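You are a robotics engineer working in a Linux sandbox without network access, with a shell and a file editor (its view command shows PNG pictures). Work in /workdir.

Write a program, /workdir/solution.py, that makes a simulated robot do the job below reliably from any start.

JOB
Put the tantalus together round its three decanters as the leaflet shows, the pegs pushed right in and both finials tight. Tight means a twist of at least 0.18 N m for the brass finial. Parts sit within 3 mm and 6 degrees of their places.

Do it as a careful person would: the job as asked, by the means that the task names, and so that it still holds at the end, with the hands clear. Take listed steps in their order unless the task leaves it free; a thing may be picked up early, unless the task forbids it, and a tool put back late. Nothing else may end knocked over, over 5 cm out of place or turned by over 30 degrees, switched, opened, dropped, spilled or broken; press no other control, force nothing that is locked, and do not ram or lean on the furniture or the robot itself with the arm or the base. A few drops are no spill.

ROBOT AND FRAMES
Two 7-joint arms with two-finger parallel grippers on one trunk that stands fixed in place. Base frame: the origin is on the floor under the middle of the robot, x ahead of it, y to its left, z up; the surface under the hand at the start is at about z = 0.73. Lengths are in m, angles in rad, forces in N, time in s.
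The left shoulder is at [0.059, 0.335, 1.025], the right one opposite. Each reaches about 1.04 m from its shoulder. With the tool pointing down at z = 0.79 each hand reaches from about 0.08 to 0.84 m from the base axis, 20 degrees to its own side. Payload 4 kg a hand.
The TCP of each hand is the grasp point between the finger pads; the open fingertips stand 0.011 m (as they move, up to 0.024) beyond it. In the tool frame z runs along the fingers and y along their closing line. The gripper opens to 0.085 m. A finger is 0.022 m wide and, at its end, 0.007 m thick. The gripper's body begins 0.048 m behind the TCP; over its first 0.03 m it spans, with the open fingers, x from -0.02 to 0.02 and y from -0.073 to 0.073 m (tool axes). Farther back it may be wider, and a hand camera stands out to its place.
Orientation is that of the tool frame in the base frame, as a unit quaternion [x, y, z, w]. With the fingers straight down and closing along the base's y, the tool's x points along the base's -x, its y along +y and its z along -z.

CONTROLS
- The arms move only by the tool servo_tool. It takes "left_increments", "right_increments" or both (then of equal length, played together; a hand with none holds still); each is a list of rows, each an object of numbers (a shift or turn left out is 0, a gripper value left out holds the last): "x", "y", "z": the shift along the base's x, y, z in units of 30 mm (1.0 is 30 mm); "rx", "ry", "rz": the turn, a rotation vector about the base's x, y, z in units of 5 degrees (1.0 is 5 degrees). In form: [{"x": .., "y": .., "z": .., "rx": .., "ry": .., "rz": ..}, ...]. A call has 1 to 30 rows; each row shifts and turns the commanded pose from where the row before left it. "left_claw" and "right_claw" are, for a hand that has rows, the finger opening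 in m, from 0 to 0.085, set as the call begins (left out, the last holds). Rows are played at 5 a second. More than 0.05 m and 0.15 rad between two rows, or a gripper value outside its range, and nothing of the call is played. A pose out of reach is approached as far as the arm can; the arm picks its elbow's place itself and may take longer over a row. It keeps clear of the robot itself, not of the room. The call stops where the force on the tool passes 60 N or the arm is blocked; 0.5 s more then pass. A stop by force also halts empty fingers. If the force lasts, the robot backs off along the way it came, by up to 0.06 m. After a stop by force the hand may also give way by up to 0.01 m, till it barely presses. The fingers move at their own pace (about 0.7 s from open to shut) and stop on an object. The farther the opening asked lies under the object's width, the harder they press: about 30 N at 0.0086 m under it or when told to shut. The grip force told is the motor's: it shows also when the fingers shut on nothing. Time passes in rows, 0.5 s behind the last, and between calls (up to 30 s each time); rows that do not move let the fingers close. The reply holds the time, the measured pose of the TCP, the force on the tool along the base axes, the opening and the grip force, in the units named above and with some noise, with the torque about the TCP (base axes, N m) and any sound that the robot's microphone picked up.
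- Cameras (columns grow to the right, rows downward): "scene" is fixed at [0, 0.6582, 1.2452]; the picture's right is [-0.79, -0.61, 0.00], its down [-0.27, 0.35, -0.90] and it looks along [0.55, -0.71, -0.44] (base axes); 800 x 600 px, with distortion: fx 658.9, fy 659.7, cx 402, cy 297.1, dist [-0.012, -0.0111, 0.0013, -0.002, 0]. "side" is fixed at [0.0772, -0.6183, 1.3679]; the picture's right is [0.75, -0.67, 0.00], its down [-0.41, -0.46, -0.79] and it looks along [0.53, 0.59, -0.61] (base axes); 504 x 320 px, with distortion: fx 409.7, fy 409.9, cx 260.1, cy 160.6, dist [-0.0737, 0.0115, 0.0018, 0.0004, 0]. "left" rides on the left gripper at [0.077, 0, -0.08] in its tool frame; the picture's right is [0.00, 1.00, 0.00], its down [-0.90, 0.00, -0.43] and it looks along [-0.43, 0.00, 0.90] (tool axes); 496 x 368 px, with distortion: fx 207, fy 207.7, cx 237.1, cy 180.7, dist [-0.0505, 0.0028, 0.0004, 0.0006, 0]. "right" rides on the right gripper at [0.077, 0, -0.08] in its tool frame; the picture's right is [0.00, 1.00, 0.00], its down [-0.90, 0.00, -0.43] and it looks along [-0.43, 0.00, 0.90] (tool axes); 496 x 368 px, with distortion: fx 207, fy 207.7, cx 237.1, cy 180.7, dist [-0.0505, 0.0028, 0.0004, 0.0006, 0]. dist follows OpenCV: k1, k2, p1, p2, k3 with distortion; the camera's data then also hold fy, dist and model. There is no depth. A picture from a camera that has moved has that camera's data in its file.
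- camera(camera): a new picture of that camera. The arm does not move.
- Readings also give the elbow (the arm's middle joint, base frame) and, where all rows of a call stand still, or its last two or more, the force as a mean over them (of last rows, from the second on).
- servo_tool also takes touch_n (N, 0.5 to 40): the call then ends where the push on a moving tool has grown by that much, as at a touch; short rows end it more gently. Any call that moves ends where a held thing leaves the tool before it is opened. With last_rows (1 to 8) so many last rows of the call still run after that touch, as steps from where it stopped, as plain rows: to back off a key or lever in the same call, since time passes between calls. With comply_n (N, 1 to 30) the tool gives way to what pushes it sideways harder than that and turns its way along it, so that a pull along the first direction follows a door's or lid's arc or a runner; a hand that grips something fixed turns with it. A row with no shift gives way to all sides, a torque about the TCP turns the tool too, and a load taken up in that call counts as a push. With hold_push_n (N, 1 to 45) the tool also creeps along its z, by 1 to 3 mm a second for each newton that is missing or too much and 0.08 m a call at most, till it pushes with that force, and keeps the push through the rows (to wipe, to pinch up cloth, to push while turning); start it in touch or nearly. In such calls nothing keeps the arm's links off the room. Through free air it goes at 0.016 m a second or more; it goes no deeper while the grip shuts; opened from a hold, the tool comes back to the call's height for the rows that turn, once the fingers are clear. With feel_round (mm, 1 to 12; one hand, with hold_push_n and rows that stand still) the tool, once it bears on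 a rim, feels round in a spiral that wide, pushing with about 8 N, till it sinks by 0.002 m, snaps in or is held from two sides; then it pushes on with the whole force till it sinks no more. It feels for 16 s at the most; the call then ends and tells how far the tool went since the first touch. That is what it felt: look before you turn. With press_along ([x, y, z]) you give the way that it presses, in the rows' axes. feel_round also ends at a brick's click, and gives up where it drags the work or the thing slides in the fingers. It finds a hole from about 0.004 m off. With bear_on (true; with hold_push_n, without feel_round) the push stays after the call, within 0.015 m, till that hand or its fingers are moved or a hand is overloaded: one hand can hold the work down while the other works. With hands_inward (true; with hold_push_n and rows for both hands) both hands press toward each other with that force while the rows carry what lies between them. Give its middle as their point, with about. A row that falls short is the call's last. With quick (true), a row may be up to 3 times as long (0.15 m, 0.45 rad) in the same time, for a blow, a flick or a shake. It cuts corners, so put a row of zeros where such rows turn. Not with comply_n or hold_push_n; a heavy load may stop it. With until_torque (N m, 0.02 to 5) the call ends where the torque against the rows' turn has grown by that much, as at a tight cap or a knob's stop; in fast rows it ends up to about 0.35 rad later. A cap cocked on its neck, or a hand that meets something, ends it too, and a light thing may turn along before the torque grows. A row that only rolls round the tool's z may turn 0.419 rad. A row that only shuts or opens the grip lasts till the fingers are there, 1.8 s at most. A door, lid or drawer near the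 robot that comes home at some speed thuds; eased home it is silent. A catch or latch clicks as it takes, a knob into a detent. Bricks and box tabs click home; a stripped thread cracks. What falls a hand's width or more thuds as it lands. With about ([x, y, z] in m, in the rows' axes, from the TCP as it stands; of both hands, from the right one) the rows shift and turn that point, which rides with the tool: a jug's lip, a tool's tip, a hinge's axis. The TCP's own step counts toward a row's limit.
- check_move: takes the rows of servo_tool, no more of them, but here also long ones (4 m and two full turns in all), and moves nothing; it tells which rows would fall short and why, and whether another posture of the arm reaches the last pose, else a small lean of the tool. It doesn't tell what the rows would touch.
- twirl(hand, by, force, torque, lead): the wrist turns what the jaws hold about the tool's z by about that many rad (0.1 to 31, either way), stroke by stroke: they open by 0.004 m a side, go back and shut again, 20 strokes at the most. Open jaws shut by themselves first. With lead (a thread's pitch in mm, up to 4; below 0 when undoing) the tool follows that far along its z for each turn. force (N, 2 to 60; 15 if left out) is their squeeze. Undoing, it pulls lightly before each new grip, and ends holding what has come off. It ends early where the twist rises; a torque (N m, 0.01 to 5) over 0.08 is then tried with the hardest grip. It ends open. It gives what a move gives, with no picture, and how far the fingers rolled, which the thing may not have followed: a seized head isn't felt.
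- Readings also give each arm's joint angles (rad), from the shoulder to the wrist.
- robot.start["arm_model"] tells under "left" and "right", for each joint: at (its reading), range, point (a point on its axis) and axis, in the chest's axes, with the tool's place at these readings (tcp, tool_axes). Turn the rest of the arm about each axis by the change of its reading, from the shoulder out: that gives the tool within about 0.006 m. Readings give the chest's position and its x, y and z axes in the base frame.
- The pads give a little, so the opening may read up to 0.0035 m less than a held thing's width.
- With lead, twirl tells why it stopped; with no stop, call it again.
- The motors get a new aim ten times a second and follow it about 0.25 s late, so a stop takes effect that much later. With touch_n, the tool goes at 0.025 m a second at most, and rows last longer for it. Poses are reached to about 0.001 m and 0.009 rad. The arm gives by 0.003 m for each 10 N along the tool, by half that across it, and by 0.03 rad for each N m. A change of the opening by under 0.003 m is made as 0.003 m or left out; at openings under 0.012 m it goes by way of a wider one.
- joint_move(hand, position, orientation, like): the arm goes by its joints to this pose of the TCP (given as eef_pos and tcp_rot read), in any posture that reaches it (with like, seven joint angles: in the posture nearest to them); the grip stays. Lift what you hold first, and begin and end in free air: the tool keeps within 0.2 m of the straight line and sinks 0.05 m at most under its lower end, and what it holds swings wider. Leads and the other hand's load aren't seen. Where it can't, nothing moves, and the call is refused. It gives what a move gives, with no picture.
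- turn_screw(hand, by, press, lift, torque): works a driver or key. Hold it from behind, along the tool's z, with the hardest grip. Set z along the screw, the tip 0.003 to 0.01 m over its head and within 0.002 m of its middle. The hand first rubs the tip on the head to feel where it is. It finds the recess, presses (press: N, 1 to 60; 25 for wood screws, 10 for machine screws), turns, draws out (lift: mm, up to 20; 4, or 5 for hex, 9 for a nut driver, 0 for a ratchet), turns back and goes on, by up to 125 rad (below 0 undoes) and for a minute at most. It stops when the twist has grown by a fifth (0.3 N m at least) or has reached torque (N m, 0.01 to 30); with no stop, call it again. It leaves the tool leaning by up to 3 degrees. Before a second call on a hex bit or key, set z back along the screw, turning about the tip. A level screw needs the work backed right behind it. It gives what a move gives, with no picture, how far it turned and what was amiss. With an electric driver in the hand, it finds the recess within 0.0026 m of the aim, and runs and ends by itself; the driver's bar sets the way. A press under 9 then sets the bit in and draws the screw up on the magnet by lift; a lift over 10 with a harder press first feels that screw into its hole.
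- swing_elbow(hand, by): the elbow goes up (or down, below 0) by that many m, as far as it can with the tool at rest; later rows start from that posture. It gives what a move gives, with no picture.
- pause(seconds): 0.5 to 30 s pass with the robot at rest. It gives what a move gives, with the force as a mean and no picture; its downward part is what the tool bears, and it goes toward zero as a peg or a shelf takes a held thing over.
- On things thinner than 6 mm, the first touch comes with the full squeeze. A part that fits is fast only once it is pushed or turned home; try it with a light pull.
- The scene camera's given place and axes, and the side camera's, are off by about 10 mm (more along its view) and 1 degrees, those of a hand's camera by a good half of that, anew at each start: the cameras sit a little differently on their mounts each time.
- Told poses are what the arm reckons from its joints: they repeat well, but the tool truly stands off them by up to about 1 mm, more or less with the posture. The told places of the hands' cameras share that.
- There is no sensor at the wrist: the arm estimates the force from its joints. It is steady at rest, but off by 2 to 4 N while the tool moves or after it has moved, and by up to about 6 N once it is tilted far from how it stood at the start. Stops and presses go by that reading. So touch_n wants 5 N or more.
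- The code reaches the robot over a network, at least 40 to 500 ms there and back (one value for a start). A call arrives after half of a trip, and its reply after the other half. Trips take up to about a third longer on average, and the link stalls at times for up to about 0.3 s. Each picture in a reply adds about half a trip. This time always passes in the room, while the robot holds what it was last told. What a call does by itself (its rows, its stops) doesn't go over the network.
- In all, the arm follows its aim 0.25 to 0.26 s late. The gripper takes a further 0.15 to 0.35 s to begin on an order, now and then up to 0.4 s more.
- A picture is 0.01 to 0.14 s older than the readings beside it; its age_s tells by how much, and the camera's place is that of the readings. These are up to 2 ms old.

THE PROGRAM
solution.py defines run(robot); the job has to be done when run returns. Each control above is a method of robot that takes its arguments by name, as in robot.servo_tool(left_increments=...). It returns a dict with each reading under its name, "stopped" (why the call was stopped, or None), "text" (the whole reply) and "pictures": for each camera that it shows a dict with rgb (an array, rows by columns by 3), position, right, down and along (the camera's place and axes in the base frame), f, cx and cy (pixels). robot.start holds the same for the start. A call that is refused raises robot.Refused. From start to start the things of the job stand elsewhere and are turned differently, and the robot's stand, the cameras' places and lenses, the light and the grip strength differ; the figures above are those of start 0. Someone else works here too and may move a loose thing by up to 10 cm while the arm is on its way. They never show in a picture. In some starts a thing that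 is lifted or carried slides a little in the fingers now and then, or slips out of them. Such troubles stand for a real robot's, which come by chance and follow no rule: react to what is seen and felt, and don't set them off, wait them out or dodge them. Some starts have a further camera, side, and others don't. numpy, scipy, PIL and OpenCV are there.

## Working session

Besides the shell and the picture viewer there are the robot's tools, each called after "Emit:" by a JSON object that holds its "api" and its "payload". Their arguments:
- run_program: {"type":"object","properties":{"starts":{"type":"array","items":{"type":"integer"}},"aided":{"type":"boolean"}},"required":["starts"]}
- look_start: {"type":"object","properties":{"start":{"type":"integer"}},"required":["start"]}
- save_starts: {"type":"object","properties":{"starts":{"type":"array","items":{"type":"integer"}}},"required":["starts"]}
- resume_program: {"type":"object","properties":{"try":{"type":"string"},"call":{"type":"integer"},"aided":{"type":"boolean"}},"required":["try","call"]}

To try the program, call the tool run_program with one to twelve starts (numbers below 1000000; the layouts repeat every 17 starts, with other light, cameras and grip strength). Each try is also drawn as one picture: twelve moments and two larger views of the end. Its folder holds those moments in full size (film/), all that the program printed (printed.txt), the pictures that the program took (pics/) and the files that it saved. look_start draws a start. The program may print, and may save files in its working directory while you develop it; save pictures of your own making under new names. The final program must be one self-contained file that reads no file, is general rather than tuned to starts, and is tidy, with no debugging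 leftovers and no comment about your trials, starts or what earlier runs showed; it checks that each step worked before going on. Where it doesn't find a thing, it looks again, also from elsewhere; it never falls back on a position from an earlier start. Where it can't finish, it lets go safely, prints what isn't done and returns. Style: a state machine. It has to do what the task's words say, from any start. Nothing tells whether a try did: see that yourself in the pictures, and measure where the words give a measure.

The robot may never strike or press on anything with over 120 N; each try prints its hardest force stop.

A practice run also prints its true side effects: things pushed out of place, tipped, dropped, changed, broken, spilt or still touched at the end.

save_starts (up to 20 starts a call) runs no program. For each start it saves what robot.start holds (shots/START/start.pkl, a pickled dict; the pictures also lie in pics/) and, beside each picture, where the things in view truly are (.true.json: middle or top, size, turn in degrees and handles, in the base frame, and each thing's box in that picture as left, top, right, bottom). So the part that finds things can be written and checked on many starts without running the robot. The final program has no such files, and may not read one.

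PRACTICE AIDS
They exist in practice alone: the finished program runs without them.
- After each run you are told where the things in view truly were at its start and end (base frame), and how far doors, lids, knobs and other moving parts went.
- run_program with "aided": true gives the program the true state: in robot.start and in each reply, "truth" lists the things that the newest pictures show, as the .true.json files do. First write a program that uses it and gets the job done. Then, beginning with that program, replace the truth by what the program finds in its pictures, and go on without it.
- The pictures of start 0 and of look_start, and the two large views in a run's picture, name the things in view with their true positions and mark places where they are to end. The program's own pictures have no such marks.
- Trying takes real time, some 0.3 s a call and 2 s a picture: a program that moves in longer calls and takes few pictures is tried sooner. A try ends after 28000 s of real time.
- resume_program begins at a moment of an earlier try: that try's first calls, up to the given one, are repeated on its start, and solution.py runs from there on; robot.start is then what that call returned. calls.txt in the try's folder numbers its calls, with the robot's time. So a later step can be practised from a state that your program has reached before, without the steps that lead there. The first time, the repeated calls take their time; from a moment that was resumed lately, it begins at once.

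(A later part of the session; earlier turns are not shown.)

```bash
cd /workdir && cat src/a_geometry.py src/b_vision.py
```

```text
"""Put the tantalus together round its three decanters.

The hand cameras find the parts by their colours and shapes, a planner picks grips and
clear paths, and a state machine works through the steps of the leaflet.
"""
import functools
import itertools
from collections import Counter, namedtuple

import cv2
import numpy as np
from scipy.linalg import block_diag
from scipy.spatial.transform import Rotation

MM, DEG = 0.001, np.pi / 180
TABLE = 0.73
X, Y, Z = np.eye(3)
HANDS = ("left", "right")
OUTWARD = {"left": 1, "right": -1}


class Setback(Exception):
    """A step did not go as it should; the message tells how."""


# ---------------------------------------------------------------- frames

def turn(vector):
    """The 4x4 rotation, or stack of them, for a rotation vector."""
    vector = np.asarray(vector, float)
    T = np.tile(np.eye(4), vector.shape[:-1] + (1, 1))
    T.reshape(-1, 4, 4)[:, :3, :3] = Rotation.from_rotvec(vector.reshape(-1, 3)).as_matrix()
    return T


def shift(vector):
    """The 4x4 translation, or stack of them, for a vector."""
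    vector = np.asarray(vector, float)
    T = np.tile(np.eye(4), vector.shape[:-1] + (1, 1))
    T[..., :3, 3] = vector
    return T


def moved(T, motion):
    """A pose shifted by motion[:3] and turned by motion[3:] about its own origin."""
    result = turn(motion[3:]) @ T
    result[:3, 3] = T[:3, 3] + motion[:3]
    return result


def between(A, B):
    """The shift and the turn that lead from pose A to pose B."""
    return np.r_[B[:3, 3] - A[:3, 3], Rotation.from_matrix(B[:3, :3] @ A[:3, :3].T).as_rotvec()]


def apply(T, points):
    """Points carried by a pose, or by each pose of a stack."""
    return points @ np.swapaxes(T[..., :3, :3], -1, -2) + T[..., None, :3, 3]


def unit(vector):
    return vector / (np.linalg.norm(vector, axis=-1, keepdims=True) + 1e-12)


def grid(*axes):
    return np.stack(np.meshgrid(*axes, indexing="ij"), -1).reshape(-1, len(axes))


inv, norm = np.linalg.inv, np.linalg.norm
UPRIGHT, DOWN = np.eye(4), turn(Y * np.pi)


# ---------------------------------------------------------------- shapes
# An edge sample is a point, its tangent and the normals of the two faces that meet there.
# A solid is a box (centre, half sizes) whose upright corners are rounded by a radius.

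def line(a, b, face, other, pitch=6 * MM):
    count = int(np.clip(norm(b - a) / pitch, 2, 24))
    along = np.linspace(0, 1, 2 * count + 1)[1::2, None]
    return np.c_[a + along * (b - a), np.tile(np.r_[unit(b - a), face, other], (count, 1))]


def block_edges(centre, half):
    edges = []
    for i, a, b in itertools.product(range(3), (1, -1), (1, -1)):
        along, one, two = np.roll(np.eye(3), -i, 0) * [[0.92], [a], [b]]
        middle = centre + half * (one + two)
        edges.append(line(middle - half * along, middle + half * along, one, two))
    return np.vstack(edges)


def window(centre, u, v):
    """The rim of a rectangle of half sides u and v in a face whose normal is u x v."""
    centre, u, v = (np.array(a, float) * MM for a in (centre, u, v))
    face = unit(np.cross(u, v))
    return np.vstack([line(centre + a - 0.85 * b, centre + a + 0.85 * b, face, face)
                      for a, b in ((u, v), (-u, v), (v, u), (-v, u))])


def ring(centre, radius, face=Z):
    """A level circle that shows from the side of the given face."""
    angles = np.linspace(0, 2 * np.pi, int(np.clip(radius * 1.2, 10, 24)), endpoint=False)
    out = np.c_[np.cos(angles), np.sin(angles), 0 * angles]
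    faces = np.tile(face, (len(out), 2))
    return np.c_[(np.array(centre) + radius * out) * MM, np.cross(Z, out), faces]


def carried(T, edges):
    turned = edges.reshape(-1, 4, 3) @ T[:3, :3].T
    turned[:, 0] += T[:3, 3]
    return turned.reshape(-1, 12)


def hoops(T, heights, radii, count):
    """Points on circles round the z axis of a pose."""
    angles = np.linspace(0, 2 * np.pi, count, endpoint=False)
    return apply(T, np.vstack([np.c_[r * np.cos(angles), r * np.sin(angles), z + 0 * angles]
                               for z, r in zip(heights, radii)]))


def outline(clouds, eye):
    """The common outline, as seen from eye, of convex bodies that are given by their points."""
    ahead = unit(np.vstack(clouds).mean(0) - eye)
    across = unit(np.cross(ahead, (0.36, 0.48, 0.8)))
    sheet = np.c_[across, np.cross(ahead, across)]
    pieces, walls = [], []
    for points in clouds:
        flat = (points - eye) @ sheet / ((points - eye) @ ahead)[:, None]
        hull = cv2.convexHull((flat * 1000).astype(np.float32), returnPoints=False)[:, 0]
        corners, middle = points[np.r_[hull, hull[0]]], points.mean(0)
        steps = np.diff(corners, axis=0)
        out = unit(np.cross(steps, corners[1:] - eye))
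        out *= np.sign(out @ (eye - middle))[:, None]
        seen = np.r_[0, np.cumsum(norm(np.diff(unit(corners - eye), axis=0), axis=1))]
        count = int(np.clip(seen[-1] * norm(middle - eye) / (3 * MM), 20, 60))
        at = np.linspace(0, seen[-1], count, endpoint=False)
        k = np.searchsorted(seen, at, "right") - 1
        P = corners[k] + steps[k] * ((at - seen[k]) / (seen[k + 1] - seen[k]))[:, None]
        back = unit(eye - P)
        pieces.append(np.c_[P, np.cross(back, out[k]), unit(out[k] + back), unit(out[k] - back)])
        walls.append(out)
    for i, j in itertools.permutations(range(len(clouds)), 2):
        pieces[i] = pieces[i][((pieces[i][:, :3] - eye) @ walls[j].T).max(1) > 0.3 * MM]
    return np.vstack(pieces)


def solid_distance(points, solids):
    """Signed distances from points (..., 3) to solids (n, 7) in the same frame."""
    q = np.abs(points[..., None, :] - solids[:, :3]) - solids[:, 3:6]
    qx, qy = q[..., 0] + solids[:, 6], q[..., 1] + solids[:, 6]
    side = (np.hypot(np.maximum(qx, 0), np.maximum(qy, 0))
            + np.minimum(np.maximum(qx, qy), 0) - solids[:, 6])
    end = q[..., 2]
    return np.hypot(np.maximum(side, 0), np.maximum(end, 0)) + np.minimum(np.maximum(side, end), 0)


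class Shape:
    """A part's form in mm: blocks (centre, size), convex turned pieces and marks on faces.

    holes (x, y, radius, height of the floor) are sunk into the first block. rests lists how
    the part can lie on a level top, as turns from upright, the usual way first.
    """

    def __init__(self, blocks=(), turned=(), marks=(), holes=(), rests=((0, 0, 0),)):
        self.round, self.holes = not blocks, np.reshape(holes, (-1, 4)) * MM
        marks = [*marks, *(ring((x, y, blocks[0][1][2]), radius) for x, y, radius, _ in holes)]
        self.blocks = [(np.array(c) * MM, np.array(size) * MM / 2) for c, size in blocks]
        self.turned = [(T, np.array(profile) * MM) for T, profile in turned]
        self.clouds = [hoops(T, *profile.T, 48) for T, profile in self.turned]
        self.fixed_edges = np.vstack([np.zeros((0, 12)), *marks,
                                      *(block_edges(*block) for block in self.blocks)])
        solids = [np.r_[centre, half, 0] for centre, half in self.blocks]
        for T, profile in self.turned:
            for (z0, r0), (z1, r1) in zip(profile, profile[1:]):
                slices = max(1, round(abs(r1 - r0) / (4 * MM)))
                for at in (np.arange(slices) + 0.5) / slices:
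                    r = r0 + at * (r1 - r0)
                    half = np.abs(T[:3, :3] @ (r, r, (z1 - z0) / slices / 2))
                    centre = T[:3, 3] + T[:3, 2] * (z0 + at * (z1 - z0))
                    solids.append(np.r_[centre, half, r * round(abs(T[2, 2]))])
        self.solids = np.array(solids)
        self.low = (self.solids[:, :3] - self.solids[:, 3:6]).min(0)
        self.high = (self.solids[:, :3] + self.solids[:, 3:6]).max(0)
        self.middle, self.half = (self.low + self.high) / 2, (self.high - self.low) / 2
        self.skin = self.skin_points()
        self.spins = turn(np.outer(np.arange(0, 360, 15 if self.round else 180) * DEG, Z))
        self.rests = [turn(np.array(vector) * DEG) for vector in rests]
        for T in self.rests:
            T[:3, 3] = -T[:3, :3] @ self.middle
            T[2, 3] -= apply(T, self.skin)[:, 2].min()

    def skin_points(self):
        points = [block_edges(*block)[::2, :3] for block in self.blocks]
        points += [centre + half * grid(*[(-1, 1)] * 3) for centre, half in self.blocks]
        for T, profile in self.turned:
            heights = np.union1d(profile[:, 0], np.arange(*profile[[0, -1], 0], 20 * MM))
            points.append(hoops(T, heights, np.interp(heights, *profile.T), 8))
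        return np.vstack(points)

    def distance(self, points):
        gap = solid_distance(points, self.solids).min(-1)
        for x, y, radius, floor in self.holes:
            inside = radius - np.hypot(points[..., 0] - x, points[..., 1] - y)
            gap = np.maximum(gap, np.minimum(inside, points[..., 2] - floor))
        return gap

    @functools.cache
    def probes(self, colour):
        """Points that show the part's colour, and points close by that should not."""
        points = np.random.default_rng(0).uniform(self.low - 0.015, self.high + 0.015, (20000, 3))
        gap = self.distance(points)
        for x, y, radius, _ in self.holes:
            gap[norm(points[:, :2] - (x, y), axis=1) < radius] = 9 * MM
        inside = points[gap < -min(3 * MM, self.half.min() / 4)]
        around = points[abs(gap - 9 * MM) < 4 * MM]
        if colour == "seam":
            inside = self.fixed_edges[self.fixed_edges[:, 2] > self.high[2] - MM, :3]
            around = np.vstack([inside * (0.6, 0.3, 1), inside * (1.5, 1.25, 1)])
        if colour == "paper":
            inside = grid([0], np.linspace(-0.2, 0.2, 41), (0.008, 0.018, 0.04))
            around = np.vstack([inside[::3] - (0.012, 0, 0.012), grid([0], (-0.22, 0.22), [0.01] * 10)])
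        return inside[:160], around[:200]

    def like(self, pose, model):
        """A pose spun about the part's axis, as far as that changes nothing, to be like another."""
        R = pose[:3, :3].T @ model[:3, :3]
        angle = np.arctan2(R[1, 0] - R[0, 1], R[0, 0] + R[1, 1])
        return pose @ turn(Z * (angle if self.round else np.pi * round(angle / np.pi)))

    def spheres(self, frame=UPRIGHT):
        """The skin as spheres of no size, in a frame that is given in the part's own."""
        return np.c_[apply(inv(frame), self.skin), np.zeros(len(self.skin))]

    def edges(self, eye):
        """The edge samples for an eye at the given place in the part's frame."""
        if not self.clouds:
            return self.fixed_edges
        return np.vstack([self.fixed_edges, outline(self.clouds, eye)])


PLINTH_TOP, PLINTH_FRONT, POCKET_FLOOR, POCKET_PITCH = 34 * MM, 47.5 * MM, 20 * MM, 72 * MM
POST_SPAN, PEG_HEIGHT, PEG_HEAD, PEG_LENGTH = 128 * MM, 19.5 * MM, 16 * MM, 88 * MM
TENON, POST_TOP, STUD_TOP, BAR_THICK = 27 * MM, 186 * MM, 211 * MM, 13.5 * MM
NECK_TOP, PLUG = 134 * MM, 17 * MM

PLINTH = Shape(
    blocks=[((0, 0, 16.85), (303.6, 94.7, 33.7))],
    holes=[(x, 0, 30.5, 20) for x in (-72, 0, 72)],
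    marks=[*(window((x, 0, 33.7), (9.9, 0, 0), (0, 18.9, 0)) for x in (-128, 128)),
           *(window((x, -47.4, 19.5), (3.9, 0, 0), (0, 0, 3.9)) for x in (-128, 128)),
           window((0, -47.4, 17.5), (45, 0, 0), (0, 0, 8))])
POST = Shape(
    blocks=[((0, 0, 13.7), (17.6, 36.2, 26.6)), ((0, 0, 106.4), (24.6, 45, 158.8))],
    turned=[(UPRIGHT, [(186, 2.75), (211, 2.75)])],
    marks=[window((0, y, 12.5), (3.9, 0, 0), (0, 0, -3.9 * np.sign(y))) for y in (-18, 18)],
    rests=[(90, 0, 0), (0, 90, 0)])
BAR = Shape(
    blocks=[((0, 0, 6.75), (292, 37.5, 13.5))],
    turned=[(shift(Z * 49.7 * MM) @ turn(Y * np.pi / 2), [(-34, 5.8), (34, 5.8)]),
            *((shift(X * x * MM), [(13.5, 5.8), (40, 5.8)]) for x in (-45, 45))],
    holes=[(x, 0, 4, -4) for x in (-128, 128)],
    rests=[(0, 0, 0), (90, 0, 0), (109, 0, 0)])
PEG = Shape(
    turned=[(UPRIGHT, [(0, 6.4), (1.2, 7.6), (14.8, 7.6)]),
            (UPRIGHT, [(14.8, 3.45), (84, 3.45), (87.7, 2)])],
    rests=[(0, 93.6, 0), (0, 0, 0)])
DECANTER = Shape(
    turned=[(UPRIGHT, [(0, 28), (3, 28.8), (83, 28.8), (107, 14.4)]),
            (UPRIGHT, [(107, 14.4), (134, 14.4)])],
    marks=[ring((0, 0, 134), 10.5)],
    rests=[(0, 0, 0), (0, 90, 0)])
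STOPPER = Shape(
    turned=[(UPRIGHT, [(0, 7.8), (18, 9.1)]), (UPRIGHT, [(18, 12.5), (21, 12.5)]),
            (UPRIGHT, [(22, 5), (32, 14.5), (43.5, 14.5), (52, 7.8)])],
    rests=[(0, 0, 0), (0, 80, 0), (0, 115, 0), (0, 180, 0)])
FINIAL = Shape(
    turned=[(UPRIGHT, [(0, 7), (6.2, 7)]), (UPRIGHT, [(6.2, 13), (16.4, 13), (19, 10.7)]),
            (UPRIGHT, [(19, 8), (26, 3)])],
    marks=[ring((0, 0, 19), 8)],
    rests=[(0, 0, 0), (0, 48, 0), (0, 90, 0), (0, 138, 0)])
PEG_REST = Shape(blocks=[((0, 0, 8.9), (59.4, 99.4, 17.8))],
                 marks=[window((0, y, 17.8), (29.7, 0, 0), (0, 3.5, 0)) for y in (-28, 28)])
RACK = Shape(blocks=[((0, 0, 12.8), (49.5, 169.5, 25.6))],
             holes=[(0, y, 10, 15) for y in (-55, 0, 55)])
LEAFLET = Shape(blocks=[((0, 0, 163), (4, 420, 326))], rests=[(0, 36, 0)])
HAND = Shape(
    blocks=[((0, 0, -8), (24, 70, 64)), ((0, 0, -65), (44, 146, 70)), ((70, 0, -125), (60, 90, 90))],
    turned=[(UPRIGHT, [(-360, 50), (-90, 50)])])


class Part:
    """A thing on the table: its pose is in the base frame, None as long as it is not found."""

    def __init__(self, name, shape, colour=None, pose=None):
        self.name, self.shape, self.colour, self.pose = name, shape, colour, pose
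        self.sure, self.slot = False, None
        self.tried, self.snags = Counter(), 0

    @property
    def centre(self):
        return apply(self.pose, self.shape.middle)[0]


def tip_reach(width):
    """How far the fingertips stand beyond the TCP: they swing forward as the jaws shut."""
    return min(np.sqrt(0.05715 ** 2 - (width / 2 - 0.0049) ** 2) - 0.032, 0.0243)


@functools.lru_cache(64)
def hand_spheres(width):
    """The hand at an opening as spheres (x, y, z, radius) in the tool frame."""
    w, tip = width / MM / 2, tip_reach(width) / MM
    elbow = -63 - 24 * width / 0.085
    finger = [(x, w + 3.6, tip - s, 3.8) for x in (-7.2, 0, 7.2) for s in (3.8, 11, 19, 27, 34)]
    finger += [(x, w + y, tip - s, r) for x in (-6, 6)
               for y, s, r in ((7.5, 24, 5), (10, 33, 7), (15, 42, 8), (24, 51, 9))]
    for at in (0.25, 0.5, 0.75, 1):
        finger += [(x, (w + 25) * (1 - at) + 60 * at, (tip - 51) * (1 - at) + elbow * at, 12)
                   for x in (-5, 5)]
    for at in (0.05, 0.35, 0.65):
        finger += [(x, (w + 8) * (1 - at) + 13 * at, (tip - 45) * (1 - at) - 77 * at, 7)
                   for x in (-13, 13)]
    side = finger + [(14, 13, -57, 8), (-14, 13, -57, 8), (0, 18, -69, 21), (0, 42, -82, 21),
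                     (82, 9, -95, 19), (-41, 9, -94, 17), (-41, 9, -108, 17), (58, 28, -149, 20)]
    body = [(0, 0, -z, 42) for z in (118, 145, 175, 205)] + [(0, 0, -z, 52) for z in (255, 310)]
    body += [(52, 0, -112, 12), (60, 0, -149, 20)]
    return np.array(side + [(x, -y, z, r) for x, y, z, r in side] + body) * MM


# ---------------------------------------------------------------- pictures

def camera_pose(picture):
    pose = shift(picture["position"])
    axes = np.c_[picture["right"], picture["down"], picture["along"]]
    pose[:3, :3] = Rotation.from_matrix(axes).as_matrix()
    return pose


COLOURS = ("wood", "brass", "red", "green", "blue", "paper", "table", "seam")
LINEAR = np.linspace(0, 1, 256, dtype=np.float32) ** 2.2


def ramp(x, off, on):
    return np.clip((x - off) / (on - off), 0, 1)


def colour_maps(light):
    """How much each pixel looks like each of COLOURS, given its light relative to the table's.

    A seam is an edge between two faces of pale wood. The last map tells how far a pixel
    can be trusted: not where it is black or glaring.
    """
    r, g, b = np.moveaxis(np.log(cv2.GaussianBlur(light, (0, 0), 0.7) + 0.012), -1, 0)
    level, red, blue = (r + g + b) / 3, r - g, b - g
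    warm, yellow = red + 0.1 * level.clip(max=0), 0.17 * level.clip(max=0) - blue
    table = ramp(abs(warm), 0.25, 0.15) * ramp(abs(yellow), 0.4, 0.25)
    slope = np.hypot(*np.gradient(level))
    maps = [ramp(warm, 0.15, 0.3) * ramp(red, 1.25, 1) * ramp(blue, -1.3, -1) * ramp(blue, 0.3, 0.1),
            ramp(yellow - 0.6 * red.clip(0), 0.15, 0.45) * ramp(red, -0.35, -0.15),
            ramp(red, 0.95, 1.3) * ramp(blue, 0.55, 0.35),
            ramp(red, -0.35, -0.7) * ramp(blue, -0.15, -0.45),
            ramp(blue, 0.45, 0.85) * ramp(level, -0.6, -1) * ramp(red, 0.4, 0.2),
            ramp(blue, 0.2, 0.4) * ramp(level, -1.6, -1.1) * ramp(red, 0, -0.15),
            table * ramp(level, -1.4, -0.9),
            ramp(slope, 0.04, 0.2) * cv2.erode(table * ramp(level, -2.6, -2), np.ones((5, 5))),
            ramp(level, -4, -3.3) * ramp(level, 1, 0.6).clip(0.2)]
    return np.dstack(maps)


class View:
    """A picture of a hand camera, with the tool's pose and opening at that moment."""

    def __init__(self, picture, mount, tool, width):
        self.told, self.mount, self.tool = camera_pose(picture), mount, tool
        self.focal = np.array([picture["f"], picture.get("fy", picture["f"])])
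        self.centre = np.array([picture["cx"], picture["cy"]])
        self.dist = picture.get("dist", (0,) * 5)
        self.rgb = np.ascontiguousarray(picture["rgb"], np.uint8)
        self.open = self.past_the_hand(width)
        self.colours = None

    def sort_colours(self, table_light):
        """Keep the colour maps, each weighted by the last, which is the trust in a pixel."""
        maps = colour_maps(self.light / table_light)
        maps[..., -1] *= self.open
        maps[..., :-1] *= maps[..., -1:]
        self.colours = (maps * 255).astype(np.uint8)

    @property
    def light(self):
        return cv2.LUT(self.rgb, LINEAR)

    @property
    def pose(self):
        return self.told @ self.mount

    def project(self, points):
        """Pixel places of points in the base frame; what is not ahead lands far outside."""
        pose = self.pose
        local = (points - pose[:3, 3]) @ pose[:3, :3]
        depth = np.maximum(local[..., 2], 1e-3)
        x, y = local[..., 0] / depth, local[..., 1] / depth
        rr = np.minimum(x * x + y * y, 4)
        k1, k2, p1, p2, k3 = self.dist
        gain = 1 + rr * (k1 + rr * (k2 + rr * k3))
        pixels = np.stack([x * gain + 2 * p1 * x * y + p2 * (rr + 2 * x * x),
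                           y * gain + 2 * p2 * x * y + p1 * (rr + 2 * y * y)], -1)
        return np.where(local[..., 2:] > 0.02, pixels * self.focal + self.centre, -1e4)

    def past_the_hand(self, width):
        """The mask of the pixels that the hand's own fingers leave free."""
        mask = np.zeros(self.rgb.shape[:2], np.uint8)
        mask[4:-4, 4:-4] = 1
        spheres = hand_spheres(width)
        spheres = spheres[(spheres[:, 2] > -0.09) & (np.abs(spheres[:, 0]) < 0.02)]
        centres = apply(self.tool, spheres[:, :3])
        depths = (centres - self.pose[:3, 3]) @ self.pose[:3, 2]
        for pixel, radius in zip(self.project(centres), spheres[:, 3] / depths * self.focal[0]):
            if np.abs(pixel).max() < 2000:
                cv2.circle(mask, tuple(np.round(pixel).astype(int)), int(radius * 1.1 + 2.5), 0, -1)
        return mask

    @staticmethod
    def sample(image, pixels, how=cv2.INTER_LINEAR):
        """The image's values at pixel places (n, m, 2), zero outside it."""
        return cv2.remap(image, pixels.astype(np.float32), None, how)

    def shows(self, points, pixels, others=(), slack=1.5 * MM):
        """Which points are in the picture, neither behind the hand nor behind another part."""
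        seen = self.sample(self.open, pixels[None], cv2.INTER_NEAREST)[0] > 0
        eye = self.pose[:3, 3]
        sight = unit(points - eye)
        for part in others:
            if (norm(np.cross(sight, part.centre - eye), axis=1)[seen] < norm(part.shape.half)).any():
                seen &= ~hidden(points, eye, part.shape.solids, part.pose, slack)
        return seen


def hidden(points, eye, solids, pose, slack):
    """Which points lie behind solids at a pose, these taken to be larger by a slack."""
    eye = apply(inv(pose), eye)
    rays = apply(inv(pose), points)[:, None] - eye + 1e-9
    half = solids[:, 3:6] + slack
    half[:, :2] -= 0.15 * solids[:, 6:]
    ends = [(solids[:, :3] + side * np.maximum(half, 0) - eye) / rays for side in (-1, 1)]
    enter, leave = np.minimum(*ends).max(-1), np.maximum(*ends).min(-1)
    before = 1 - (3 * MM + 2 * max(slack, 0)) / norm(rays, axis=-1)
    return ((enter < leave) & (leave > 0) & (enter < before)).any(1)


class Trace:
    """The visible edge samples of a shape in a view, and the picture's contrast across them."""

    STEP = 0.5

    def __init__(self, view, shape, pose, others, reach):
        eye = view.pose[:3, 3]
        edges = carried(pose, shape.edges(apply(inv(pose), eye)[0]))
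        back = unit(eye - edges[:, :3])
        one, two = (back * edges[:, 6:9]).sum(1), (back * edges[:, 9:12]).sum(1)
        keep = (np.maximum(one, two) > 0.15) & (np.minimum(abs(one), abs(two)) > 0.08)
        keep &= view.shows(edges[:, :3], view.project(edges[:, :3]), others)
        keep &= ~hidden(edges[:, :3], eye, shape.solids[:len(shape.blocks)], pose, -0.7 * MM)
        edges, self.outline = edges[keep], (one * two < 0)[keep]
        self.local = apply(inv(pose), edges[:, :3])
        self.pixels = view.project(edges[:, :3])
        along = unit(view.project(edges[:, :3] + 1e-4 * edges[:, 3:6]) - self.pixels)
        self.normal = along[:, ::-1] * (-1, 1)
        outward = view.project(edges[:, :3] + 1e-4 * (edges[:, 6:9] + edges[:, 9:12])) - self.pixels
        self.normal *= np.where((outward * self.normal).sum(1) < 0, -1, 1)[:, None]
        self.offsets = np.arange(-reach - 1, reach + 1.01, self.STEP)
        self.contrast = np.zeros((len(edges), len(self.offsets)))
        if len(edges):
            steps = np.arange(-reach - 2, reach + 2.01, self.STEP)
            across = self.pixels[:, None] + steps[:, None] * self.normal[:, None]
            image = view.light
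            light = sum(view.sample(image, across + k * along[:, None], cv2.INTER_CUBIC)
                        for k in (-1, 0, 1)).clip(0) / 3
            self.rise = norm(light[:, 4:] - light[:, :-4], axis=2)
            level = (light[:, 4:] + light[:, :-4]).mean(2) / 2
            self.contrast = self.rise / (level + 0.004) ** 0.75

    def best_slide(self, reach):
        """The shift in the picture that lays the most samples on edges."""
        slides = grid(*[np.arange(-reach, reach + 0.1)] * 2)
        slides = slides[norm(slides, axis=1) <= reach]
        columns = np.round((slides @ self.normal.T - self.offsets[0]) / self.STEP).astype(int)
        found = np.sqrt(np.minimum(self.contrast, 1))[np.arange(len(self.normal)), columns].mean(1)
        return slides[np.argmax(found * (1 - 0.1 * (norm(slides, axis=1) / reach) ** 2))]

    def match(self, spread, slide=(0, 0)):
        """For each sample the offset to the likeliest edge near it, and that edge's weight."""
        rise = self.rise
        peak = np.zeros(rise.shape, bool)
        peak[:, 1:-1] = (rise[:, 1:-1] >= rise[:, :-2]) & (rise[:, 1:-1] > rise[:, 2:])
        away = self.offsets - (self.normal @ slide)[:, None]
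        merit = peak * np.minimum(self.contrast, 0.6) * np.exp(-0.5 * (away / spread) ** 2)
        rows, k = np.arange(len(rise)), merit.argmax(1).clip(1, rise.shape[1] - 2)
        a, b, c = rise[rows, k - 1], rise[rows, k], rise[rows, k + 1]
        offset = self.offsets[k] + self.STEP * 0.5 * (a - c) / np.minimum(a - 2 * b + c, -1e-9)
        weight = np.clip((self.contrast[rows, k] - 0.06) / 0.25, 0, 1) * (merit[rows, k] > 0.01)
        return np.where(weight > 0, offset, 0), weight


def doubt(sizes, axes=UPRIGHT):
    """How firmly a pose is known, from its likely errors (mm, degrees) along some axes."""
    both = np.kron(np.eye(2), axes[:3, :3])
    return both @ np.diag(1 / (np.array(sizes) * np.repeat((MM, DEG), 3)) ** 2) @ both.T


LEVEL, PROPPED = doubt((15, 15, 0.3, 0.15, 0.15, 8)), doubt((6, 6, 4, 8, 8, 8))
STANDING, MOUNTED = doubt((2, 2, 0.2, 0.15, 0.15, 1)), doubt((5, 5, 7, 0.6, 0.6, 0.6))


def fit_edges(views, shape, pose, firmness, others, reach, mounts=()):
    """Lay a shape on the edges in the views, up to reach pixels from where a pose puts it.

    The camera mounts that are listed are corrected along the way. Gives the pose and the
    share of the shape's edges that were found.
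    """
    back = shift(-shape.middle)
    now = first = pose @ inv(back)
    size, swell = 7 + 6 * len(mounts), 0.0
    spreads = [s for s in (2.5, 2.0, 1.5, 1.2, 1.0) if s <= reach]
    for spread in spreads:
        sliding = spread == spreads[0] and reach > 3
        matches = []
        for view in views:
            trace = Trace(view, shape, now @ back, others, reach + 3 if sliding else 5)
            if len(trace.local) >= 6:
                offset, weight = trace.match(spread, trace.best_slide(reach) if sliding else (0, 0))
                matches.append((view, trace, trace.pixels + offset[:, None] * trace.normal, weight))
        for again in range(3):
            H, g = np.zeros((size, size)), np.zeros(size)
            hits = samples = 0
            for view, trace, target, weight in matches:
                P = apply(now @ back, trace.local)
                pixels = view.project(P + np.r_[np.zeros((1, 3)), 1e-5 * np.eye(3)][:, None])
                across = ((pixels - target) * trace.normal).sum(-1)
                error, slope = across[0] + swell * trace.outline, (across[1:] - across[0]).T / 1e-5
                J = np.zeros((len(P), size))
                J[:, :7] = np.c_[slope, np.cross(P - now[:3, 3], slope), trace.outline]
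                for k, mount in enumerate(mounts):
                    if mount is view.mount:
                        lever, axes = np.cross(P - view.pose[:3, 3], slope), view.told[:3, :3]
                        J[:, 7 + 6 * k:13 + 6 * k] = -np.c_[slope @ axes, lever @ axes]
                scale = reach if sliding and not again else 0.45 * spread
                trust = weight / (1 + (error / scale) ** 2) / (0.15 + 0.01 * len(P))
                H += J.T @ (J * trust[:, None])
                g += J.T @ (trust * error)
                hits += ((weight > 0.2) & (abs(error) < 0.8)).sum()
                samples += len(P)
            prior = block_diag(firmness, 1 / 0.4 ** 2, *(MOUNTED for _ in mounts))
            strayed = np.hstack([between(first, now), swell, *(between(UPRIGHT, m) for m in mounts)])
            step = -np.linalg.solve(H + prior, g + prior @ strayed)
            now, swell = moved(now, step[:6]), swell + step[6]
            for mount, motion in zip(mounts, step[7:].reshape(-1, 6)):
                mount[:] = moved(mount, motion)
    return now @ back, hits / max(samples, 1)


def fit_mouth(views, pose, others):
    """Shift a standing decanter so that the even, dark ring of its mouth matches the views.

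    Gives the pose and how well it matches, up to 1; that is None where no view shows the ring.
    """
    moves = grid(*[np.arange(-4.5, 4.6, 0.25) * MM] * 2, [0])
    radii = np.array([9.7, 11.6, 13.2, 15.1]) * MM
    rings, scores = hoops(pose, [NECK_TOP] * 4, radii, 32).reshape(4, 32, 3), []
    for view in views:
        seen = view.shows(rings[1], view.project(rings[1]), others)
        if seen.sum() >= 10:
            light = np.log(view.light + 0.01)
            shades = [view.sample(light, view.project(ring[seen] + moves[:, None])) for ring in rings]
            unlike = norm(shades - np.median(shades[1], axis=1)[:, None], axis=-1).clip(max=0.5)
            scores.append((1, -1, -1, 1) @ unlike.mean(-1))
    if not scores:
        return pose, None
    score = np.mean(scores, axis=0) - 0.04 * (norm(moves, axis=1) / (4 * MM)) ** 2
    return shift(moves[score.argmax()]) @ pose, score.max()
```

```bash
cd /workdir && cat src/c_search.py src/d_paths.py
```

```text
# ---------------------------------------------------------------- finding the parts

CORNER, CELL, CELLS = np.array([0.1, -0.9, TABLE]), np.array([5, 5, 8]) * MM, (220, 300, 19)
FLOOR = (CORNER + CELL * grid(*map(np.arange, CELLS[:2]), [0])).reshape(*CELLS[:2], 3)


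def to_cells(points):
    """The indices of the floor cells under points."""
    cells = np.round((points[..., :2] - CORNER[:2]) / CELL[:2]).astype(int)
    return tuple(np.moveaxis(cells.clip(0, np.array(CELLS[:2]) - 1), -1, 0))


def footprints(parts):
    """The mask of the floor cells that lie under parts."""
    mask = np.zeros(CELLS[:2], np.uint8)
    for part in parts:
        rows, columns = to_cells(apply(part.pose, part.shape.skin))
        cv2.fillConvexPoly(mask, cv2.convexHull(np.c_[columns, rows].astype(np.int32)), 1)
    return mask


def table_light(views):
    """The colour of the lit table top, which fills most of the space ahead of the robot."""
    points = grid(np.arange(0.5, 0.7, 0.01), np.arange(-0.5, 0.2, 0.01), [TABLE])
    found = []
    for view in views:
        pixels = view.project(points)
        found.append(view.sample(view.light, pixels[None])[0][view.shows(points, pixels)])
    found = np.vstack(found)
    return np.median(found[found[:, 1] >= np.median(found[:, 1])], axis=0)


class Volume:
    """Cells over the table, each with how far the views agree that it shows each colour."""

    def __init__(self, views):
        self.cells = np.zeros((len(COLOURS), *CELLS), np.float16)
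        for k in range(CELLS[2]):
            layer = FLOOR + Z * k * CELL[2]
            total = sum(view.sample(view.colours, view.project(layer), cv2.INTER_NEAREST)
                        / np.float32(255) for view in views)
            self.cells[..., k] = np.moveaxis(total[..., :-1] / (total[..., -1:] + 0.3), -1, 0)

    def bare_table(self):
        """The mask of the floor cells in which the table top itself was seen."""
        bare = (self.cells[COLOURS.index("table"), :, :, 0] > 0.6).astype(np.uint8)
        bare = cv2.morphologyEx(bare, cv2.MORPH_OPEN, np.ones((5, 5)))
        _, labels, stats, _ = cv2.connectedComponentsWithStats(cv2.dilate(bare, np.ones((9, 9))))
        if len(stats) < 2:
            raise Setback("the table is not in view")
        return bare * (labels == 1 + stats[1:, 4].argmax())

    def take_out(self, part):
        """Empty the cells that a known part accounts for."""
        near = norm(FLOOR[..., :2] - part.centre[:2], axis=-1) < norm(part.shape.half) + 0.01
        points = FLOOR[near][:, None] + np.outer(np.arange(CELLS[2]) * CELL[2], Z)
        free = part.shape.distance(apply(inv(part.pose), points)) > 4 * MM
        self.cells[COLOURS.index(part.colour)][near] *= free

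    def candidates(self, part, rest, places, count):
        """Poses, at some of the places, in which the part fills cells of its colour and no others."""
        cells = self.cells[COLOURS.index(part.colour)].astype(np.float32)
        strides = np.array(cells.strides) // cells.itemsize
        reach = np.ones([2 * int(part.shape.half.min() / CELL[0] + 1) + 1] * 2)
        low = cv2.dilate(cells[..., :7].max(-1), reach) > 0.2
        places = places[(cells[..., 12] > 0.15 if part.shape is LEAFLET else low)[to_cells(places)]]
        starts = np.round((places - CORNER) / CELL).astype(int) @ strides

        def scores(which, probes):
            filled, spilt = (cells.take(starts[which, None] + p, mode="clip") for p in probes)
            return filled.mean(1) - spilt.mean(1)

        points = [apply(rest, p) for p in part.shape.probes(part.colour)]
        points = [p[(p[:, 2] > -3 * MM) & (p[:, 2] < 0.14)] for p in points]
        ways = int(np.clip(norm(points[0][:, :2], axis=1).max() / (2 * MM), 16, 90))
        found, chosen = [], []
        for heading in headings(part.shape, rest, ways):
            probes = [np.round(apply(heading, p) / CELL).astype(int) @ strides for p in points]
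            best = np.argsort(-scores(slice(None), [p[::7] for p in probes]))[:150]
            found += [(score, places[k], heading @ rest) for score, k in zip(scores(best, probes), best)]
        for score, place, way in sorted(found, key=lambda entry: -entry[0])[:1500]:
            if score > 0.08 and len(chosen) < count and not any(
                    norm(p - place) < 0.02 and w[:, 2] @ way[:, 2] > 0 for p, w in chosen):
                chosen.append((place, way))
        return [shift(place) @ way for place, way in chosen]


def headings(shape, rest, count):
    """Turns about the vertical; a round part that stands on end needs but one."""
    count = 1 if shape.round and abs(rest[2, 2]) > 0.99 else count
    return turn(np.outer(np.arange(count) * 2 * np.pi / count, Z))


def agreement(part, pose, views, others):
    """How much of what the views show of a part, taken to be at a pose, has its colour."""
    points = apply(pose, part.shape.probes(part.colour)[0])
    total = np.zeros(len(COLOURS) + 1)
    for view in views:
        pixels = view.project(points)
        seen = view.shows(points, pixels, others)
        total += view.sample(view.colours, pixels[None], cv2.INTER_NEAREST)[0][seen].sum(0) / 255
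    return total[COLOURS.index(part.colour)] / (total[-1] + 2)


def lying(shape, pose):
    """A pose turned about the part's axis so that its y is level, where that changes nothing."""
    if not shape.round:
        return pose
    level = np.cross(Z, pose[:3, 2]) if abs(pose[2, 2]) < 0.99 else Y - pose[:3, 2] * pose[1, 2]
    result = pose.copy()
    result[:3, :2] = np.c_[np.cross(unit(level), pose[:3, 2]), unit(level)]
    return result


def at_rest(shape, pose):
    """The nearest pose in which the shape rests on the table."""
    pose = lying(shape, pose)
    rests = [rest @ spin for rest in shape.rests for spin in (UPRIGHT, turn(Z * np.pi))]
    rest = max(rests, key=lambda T: T[2, :3] @ pose[2, :3])
    level = pose[:3, :3] @ rest[:3, :3].T
    heading = np.arctan2(level[1, 0] - level[0, 1], level[0, 0] + level[1, 1])
    return shift([*apply(pose, shape.middle)[0, :2], TABLE]) @ turn(Z * heading) @ rest


def resting(shape, pose):
    """Whether a pose is one in which the shape rests on the table."""
    return stride(between(shape.like(at_rest(shape, pose), pose), pose)) < MM


def stride(steps):
    """How far any point of a hand or a part moves, roughly, for shifts and turns."""
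    return norm(steps[..., :3], axis=-1) + 0.15 * norm(steps[..., 3:], axis=-1)


ORDER = ("green", "red", "blue")
FLAT_TOPPED = (PLINTH, RACK, PEG_REST)
GROOVES = [turn(Z * way) @ shift(np.array([-47, y, 16.3]) * MM) @ turn(Y * np.pi / 2)
           for way in (0, np.pi) for y in (-28, 28)]
FOUND = 0.35


class World:
    """What is known of the table and of the things on it."""

    def __init__(self):
        self.plinth, self.bar = Part("plinth", PLINTH, "wood"), Part("bar", BAR, "wood")
        self.posts = [Part("post", POST, "wood") for _ in range(2)]
        self.pegs = [Part("peg", PEG, "brass") for _ in range(2)]
        self.finials = [Part("finial", FINIAL, "brass") for _ in range(2)]
        self.decanters = [Part(f"{colour} decanter", DECANTER, colour) for colour in ORDER]
        self.stoppers = [Part(f"{colour} stopper", STOPPER, colour) for colour in ORDER]
        self.peg_rest = Part("peg rest", PEG_REST, "seam")
        self.fixtures = [Part("leaflet", LEAFLET, "paper"), Part("rack", RACK, "seam"), self.peg_rest]
        self.pieces = [self.bar, *self.posts, *self.decanters, *self.stoppers,
                       *self.pegs, *self.finials]
        self.parts = [self.plinth, *self.fixtures, *self.pieces]
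        self.table = np.zeros(CELLS[:2], np.uint8)

    def around(self, *left_out):
        """The things whose place is known, but for some."""
        return [part for part in self.parts if part.sure and part not in left_out]

    def loose(self):
        return [part for part in self.pieces if part.sure and not part.slot]

    def clearance(self, parts):
        """For each floor cell, the distance to parts, to unknown things and to the table's rim."""
        free = np.pad(self.table & (1 - footprints(parts)), 1)
        return cv2.distanceTransform(free, cv2.DIST_L2, 5)[1:-1, 1:-1] * CELL[0]

    def ground(self):
        """The places where a thing could lie: those on the table, and those on other things."""
        column, row, columns, rows = cv2.boundingRect(cv2.dilate(self.table, np.ones((9, 9))))
        heights = np.full(CELLS[:2], -1.0)
        heights[row:row + rows, column:column + columns] = 0
        for part in self.around():
            near = footprints([part]) > 0
            local = apply(inv(part.pose), FLOOR[near] + 5 * MM * Z)
            top = np.full(len(local), part.shape.high[2] if part.shape in FLAT_TOPPED else -1)
            for x, y, radius, floor in part.shape.holes if part is self.plinth else ():
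                top[norm(local[:, :2] - (x, y), axis=1) < radius] = floor
            heights[near] = np.where(part.shape.distance(local) < 0, top, heights[near])
        places = FLOOR + heights[..., None] * Z
        return places[heights == 0], places[heights > 0]

    def put(self, part, pose):
        """Note a part's pose; what is fitted to the plinth goes with it."""
        for rider in self.pieces if part is self.plinth else ():
            if rider.slot:
                rider.pose = pose @ inv(part.pose) @ rider.pose
        part.pose, part.sure = pose, True

    def best_views(self, part, pose, views):
        """The five views that show a part at a pose best, of those that show a good deal of it."""
        points, others = apply(pose, part.shape.probes(part.colour)[0][::4]), self.around(part)
        shown = {view: view.shows(points, view.project(points), others).mean() for view in views}
        return sorted((view for view in views if shown[view] > 0.15),
                      key=lambda view: -shown[view] / norm(view.pose[:3, 3] - points.mean(0)))[:5]

    def refit(self, part, pose, views, reach=8, firmness=LEVEL, mounts=()):
        """Fit a part from a pose on; gives the new pose and how well it matches, up to 1."""
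        others = self.around(part)
        flat = firmness is LEVEL and resting(part.shape, pose)
        pose, share = fit_edges(views, part.shape, pose, firmness, others, reach, mounts)
        pose = at_rest(part.shape, pose) if flat else lying(part.shape, pose)
        return pose, share * np.sqrt(min(1, 1.5 * agreement(part, pose, views, others)))

    def follow_up(self, part, views, near=LEVEL, far=LEVEL):
        """Fit a part where it is thought to be or, if that matches clearly better, farther off.

        Cut glass shows so many edges that a free fit matches it almost anywhere.
        """
        close = self.refit(part, part.pose, views, 3, near)
        wide = self.refit(part, self.refit(part, part.pose, views, 16, far)[0], views, 3, far)
        margin = 0.08 if far is LEVEL else 0.35 if part.colour in ORDER else 0.12
        pose, quality = wide if wide[1] > close[1] + margin else close
        return part.shape.like(pose, part.pose), quality

    def find_upright(self, part, pose, views):
        """Fit a post or a decanter that stands in the plinth; the match is None where it is hidden."""
        if part.shape is DECANTER:
            return fit_mouth(views, pose, self.around(part))
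        views = self.best_views(part, pose, views)
        return self.refit(part, pose, views, 4, STANDING) if views else (pose, None)

    def reorient(self, part, views):
        """Try every way in which a part can lie where it was found, and keep the best match."""
        height = max(0, apply(part.pose, part.shape.skin)[:, 2].min() - TABLE)
        place = shift([*part.centre[:2], TABLE + height * (height > 4 * MM)])
        fits = [self.refit(part, part.pose, views)]
        for rest in part.shape.rests if part.shape in (STOPPER, FINIAL) else ():
            fits += [self.refit(part, place @ heading @ rest, views) for heading in headings(part.shape, rest, 8)]
        pose = max(fits, key=lambda fit: fit[1])[0]
        level = self.refit(part, pose, views, 4)
        propped = self.refit(part, self.refit(part, pose, views, 6, PROPPED)[0], views, 4, PROPPED)
        part.pose, quality = propped if propped[1] > level[1] + 0.1 else level
        part.sure = quality > FOUND

    def guesses(self, part, volume):
        """Poses that a part may be in, with their odds, the likeliest kinds first."""
        if part.shape is PEG and self.peg_rest.sure:
            yield from ((1.2, self.peg_rest.pose @ groove) for groove in GROOVES)
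        on_table, raised = self.ground()
        usual, *unusual = part.shape.rests
        kinds = [(1, usual, on_table, 5), *((0.75, rest, on_table, 3) for rest in unusual)]
        if part in self.pieces:
            kinds += [(0.65, rest, raised, 2) for rest in part.shape.rests]
        for odds, rest, places, count in kinds:
            yield from ((odds, pose) for pose in volume.candidates(part, rest, places, count))

    def search(self, wanted, views, volume):
        """Look for parts all over the table; those that are found become sure."""
        for part in self.around():
            volume.take_out(part)
        for part in wanted:
            best_merit = 0
            for odds, pose in self.guesses(part, volume):
                if best_merit > 0.8 * odds and odds < 1:
                    break
                near = self.best_views(part, pose, views)
                pose, quality = self.refit(part, self.refit(part, pose, near)[0], near, 4)
                if quality > FOUND and odds * quality > best_merit and self.has_room(part, pose):
                    best_merit, best = odds * quality, pose
            if best_merit:
                self.put(part, part.shape.like(best, turn(Z * -np.pi / 2)) if part is self.plinth else best)
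                volume.take_out(part)

    def has_room(self, part, pose):
        """Whether a part could be at a pose without lying within another."""
        points = apply(pose, part.shape.probes(part.colour)[0])
        return all((other.shape.distance(apply(inv(other.pose), points)) < -MM).mean() < 0.15
                   for other in self.around(part, self.peg_rest))


# ---------------------------------------------------------------- reach and paths

SHOULDER, UPPER_ARM, FOREARM, WRIST = np.array([0.06, 0.335, 1.025]), 0.4208, 0.3143, 0.3095
BERTH = 20 * MM


def posture(hand, tools):
    """For tool poses: the wrist's distance and bearing from the shoulder, its bend and twist."""
    span = tools[..., :3, 3] - WRIST * tools[..., :3, 2] - SHOULDER * (1, OUTWARD[hand], 1)
    length, along = norm(span, axis=-1, keepdims=True), unit(span)
    up = Z + 0.2 * OUTWARD[hand] * Y
    up = unit(up - along * (along @ up)[..., None])
    cos = np.clip((FOREARM ** 2 + length ** 2 - UPPER_ARM ** 2) / (2 * FOREARM * length), -1, 1)
    forearm = along * cos - up * np.sqrt(1 - cos ** 2)
    x, y, z = np.einsum("...ij,...i->j...", tools[..., :3, :3], forearm)
    return (length[..., 0], np.arctan2(span[..., 1], span[..., 0]),
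            np.arccos(z.clip(-1, 1)), np.arctan2(-y, -x) % (2 * np.pi))


def to_poses(states):
    """Tool poses for states: a place, a lean about two axes and a heading."""
    lean = states[..., 3:] * (1, 1, 0)
    return shift(states[..., :3]) @ turn(states[..., 5:] * Z) @ turn(lean) @ DOWN


def wound(angle, near):
    """An angle with the whole turns added that bring it nearest to another."""
    return angle + 2 * np.pi * np.round((near - angle) / (2 * np.pi))


def to_states(hand, tools, twist=None):
    """The states of tool poses, with the heading wound as the wrist is, or would be."""
    up = -tools[..., :3, 2]
    lean = unit(np.cross(Z, up)) * np.arccos(up[..., 2:].clip(-1, 1))
    level = turn(-lean) @ tools @ DOWN
    _, bearing, _, likely = posture(hand, tools)
    heading = wound(np.arctan2(level[..., 1, 0], level[..., 0, 0]),
                    bearing + (likely if twist is None else twist))
    lean = np.einsum("...ij,...i->...j", level[..., :3, :3], lean)
    return np.concatenate([tools[..., :3, 3], lean[..., :2], heading[..., None]], -1)


def leeway(hand, states):
    """How well the arm reaches states: 1 is with ease, below 0 not at all."""
    length, bearing, bend, twist = posture(hand, to_poses(states))
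    twist = wound(twist, states[..., 5] - bearing)
    return np.minimum(1, np.min([(0.728 - length) / 0.06, (length - 0.248) / 0.07,
                                 (1.98 - bend) / 0.2, (bend - 0.25) / 0.45,
                                 (168 * DEG - abs(twist - np.pi)) / (20 * DEG)], axis=0))


def headroom(spheres, tools):
    """For each tool pose, how far the spheres that it carries stay over the table."""
    return (tools[..., 2, :3] @ spheres[:, :3].T - spheres[:, 3]).min(-1) + tools[..., 2, 3] - TABLE


def gaps(spheres, tools, obstacles):
    """For each tool pose the least gap, up to BERTH, between its spheres and the obstacles."""
    centres = apply(tools, spheres[:, :3]).reshape(-1, 3)
    radii = np.tile(spheres[:, 3], len(centres) // len(spheres))
    least = np.full(len(centres), BERTH)
    lows, highs = centres.T - radii - BERTH, centres.T + radii + BERTH
    for part in obstacles:
        skin = apply(part.pose, part.shape.skin)
        near = np.flatnonzero((lows[1] < skin[:, 1].max()) & (highs[1] > skin[:, 1].min())
                              & (lows[0] < skin[:, 0].max()) & (highs[0] > skin[:, 0].min())
                              & (lows[2] < skin[:, 2].max()))
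        if len(near):
            gap = part.shape.distance(apply(inv(part.pose), centres[near])) - radii[near]
            least[near] = np.minimum(least[near], gap)
    return least.reshape(*tools.shape[:-2], len(spheres)).min(-1)


def effort(hand, tools, ways, spheres, obstacles, least_gap=2.5 * MM):
    """The cost of tool poses from which the tool is also to go by each of some shifts.

    It grows where the arm is stretched or the room is tight, and is endless where it can't be done.
    """
    ways = [np.broadcast_to(way, tools.shape[:-2] + (3,)) for way in ways]
    states = to_states(hand, tools)
    ease = np.min([leeway(hand, states + np.concatenate([way, 0 * way], -1))
                   for way in (0 * ways[0], *ways)], axis=0)
    gap = np.where((ease > 0) & (headroom(spheres, tools) > 1.5 * MM), BERTH, -1)
    for way in (0 * ways[0], *ways, *(way / 2 for way in ways)):
        fine = gap > least_gap
        if fine.any():
            gap[fine] = np.minimum(gap[fine], gaps(spheres, shift(way[fine]) @ tools[fine], obstacles))
    return np.where(gap > least_gap, 1.5 * (1 - ease) ** 2 + 2 * (1 - gap / BERTH) ** 4, np.inf)


def waypoints(hand, start, goal):
    """States that a path between two states may go by."""
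    places = [grid((0.3, 0.42, 0.54), np.arange(-0.45, 0.46, 0.15), (0.9, 1.0, 1.1))]
    for end in (start, goal, (start + goal) / 2):
        inward = unit((SHOULDER * (1, OUTWARD[hand], 1) - end[:3]) * (1, 1, 0))
        offsets = grid((0, 0.08, 0.18), (0, 0.03, 0.07, 0.12, 0.18, 0.25))
        places.append(end[:3] + offsets @ [inward, Z])
        places.append(end[:3] - np.outer((0.04, 0.1), to_poses(end)[:3, 2]))
    turns = [start[3:], goal[3:], start[3:] * Z, goal[3:] * Z, (start[3:] + goal[3:]) / 2]
    turns = np.array(turns)[np.unique(np.round(np.array(turns) * 8), axis=0, return_index=True)[1]]
    return np.array([np.r_[place, way] for place in np.vstack(places) for way in turns])


def find_path(hand, start, goal, spheres, obstacles):
    """The states at the corners of a quick, clear path between two states, or None.

    The path gives things a wide berth, except in the lanes that lead from and to its ends.
    """
    ends = np.array([start, goal])
    least_leeway = min(leeway(hand, start) - 0.02, 0)

    def room(states):
        tools = to_poses(states)
        return np.minimum(gaps(spheres, tools, obstacles), headroom(spheres, tools))

    end_gaps = room(ends) - 1.5 * MM

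    def allowed(states):
        away = stride(states[:, None] - ends)
        lane = np.maximum(end_gaps, BERTH / 2) + 0.2 * (away - 0.15).clip(0)
        wanted = np.minimum(end_gaps + 0.2 * away, lane).min(1).clip(max=BERTH)
        fine = leeway(hand, states) >= least_leeway
        if fine.any():
            fine[fine] = room(states[fine]) >= wanted[fine]
        return fine

    def joined(a, b):
        states = np.linspace(a, b, int(stride(b - a) / (12 * MM)) + 3)
        return allowed(states[2::5]).all() and allowed(states).all()

    if joined(*ends):
        return ends
    if not allowed(ends[1:]).all():
        return None
    nodes = waypoints(hand, *ends)
    nodes = np.vstack([ends, nodes[allowed(nodes)]])
    steps = nodes[:, None] - nodes
    costs = np.hypot(norm(steps[..., :3], axis=-1), 0.25 * norm(steps[..., 3:], axis=-1)) + 0.1
    np.fill_diagonal(costs, 0)
    spent, came_from = {0: 0.0}, {}
    offers = np.full(costs.shape, np.inf)
    offers[0, 2:] = costs[0, 2:] + 1.3 * costs[2:, 1]
    for _ in range(800):
        i, j = np.unravel_index(offers.argmin(), offers.shape)
        if np.isinf(offers[i, j]):
            break
        offers[i, j] = np.inf
        if joined(nodes[i], nodes[j]):
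            spent[j], came_from[j] = spent[i] + costs[i, j], i
            offers[j] = spent[j] + costs[j] + 1.3 * costs[:, 1]
            offers[:, list(spent)] = np.inf
            if j == 1:
                path = [1]
                while path[0]:
                    path.insert(0, came_from[path[0]])
                return nodes[path]
    return None
```

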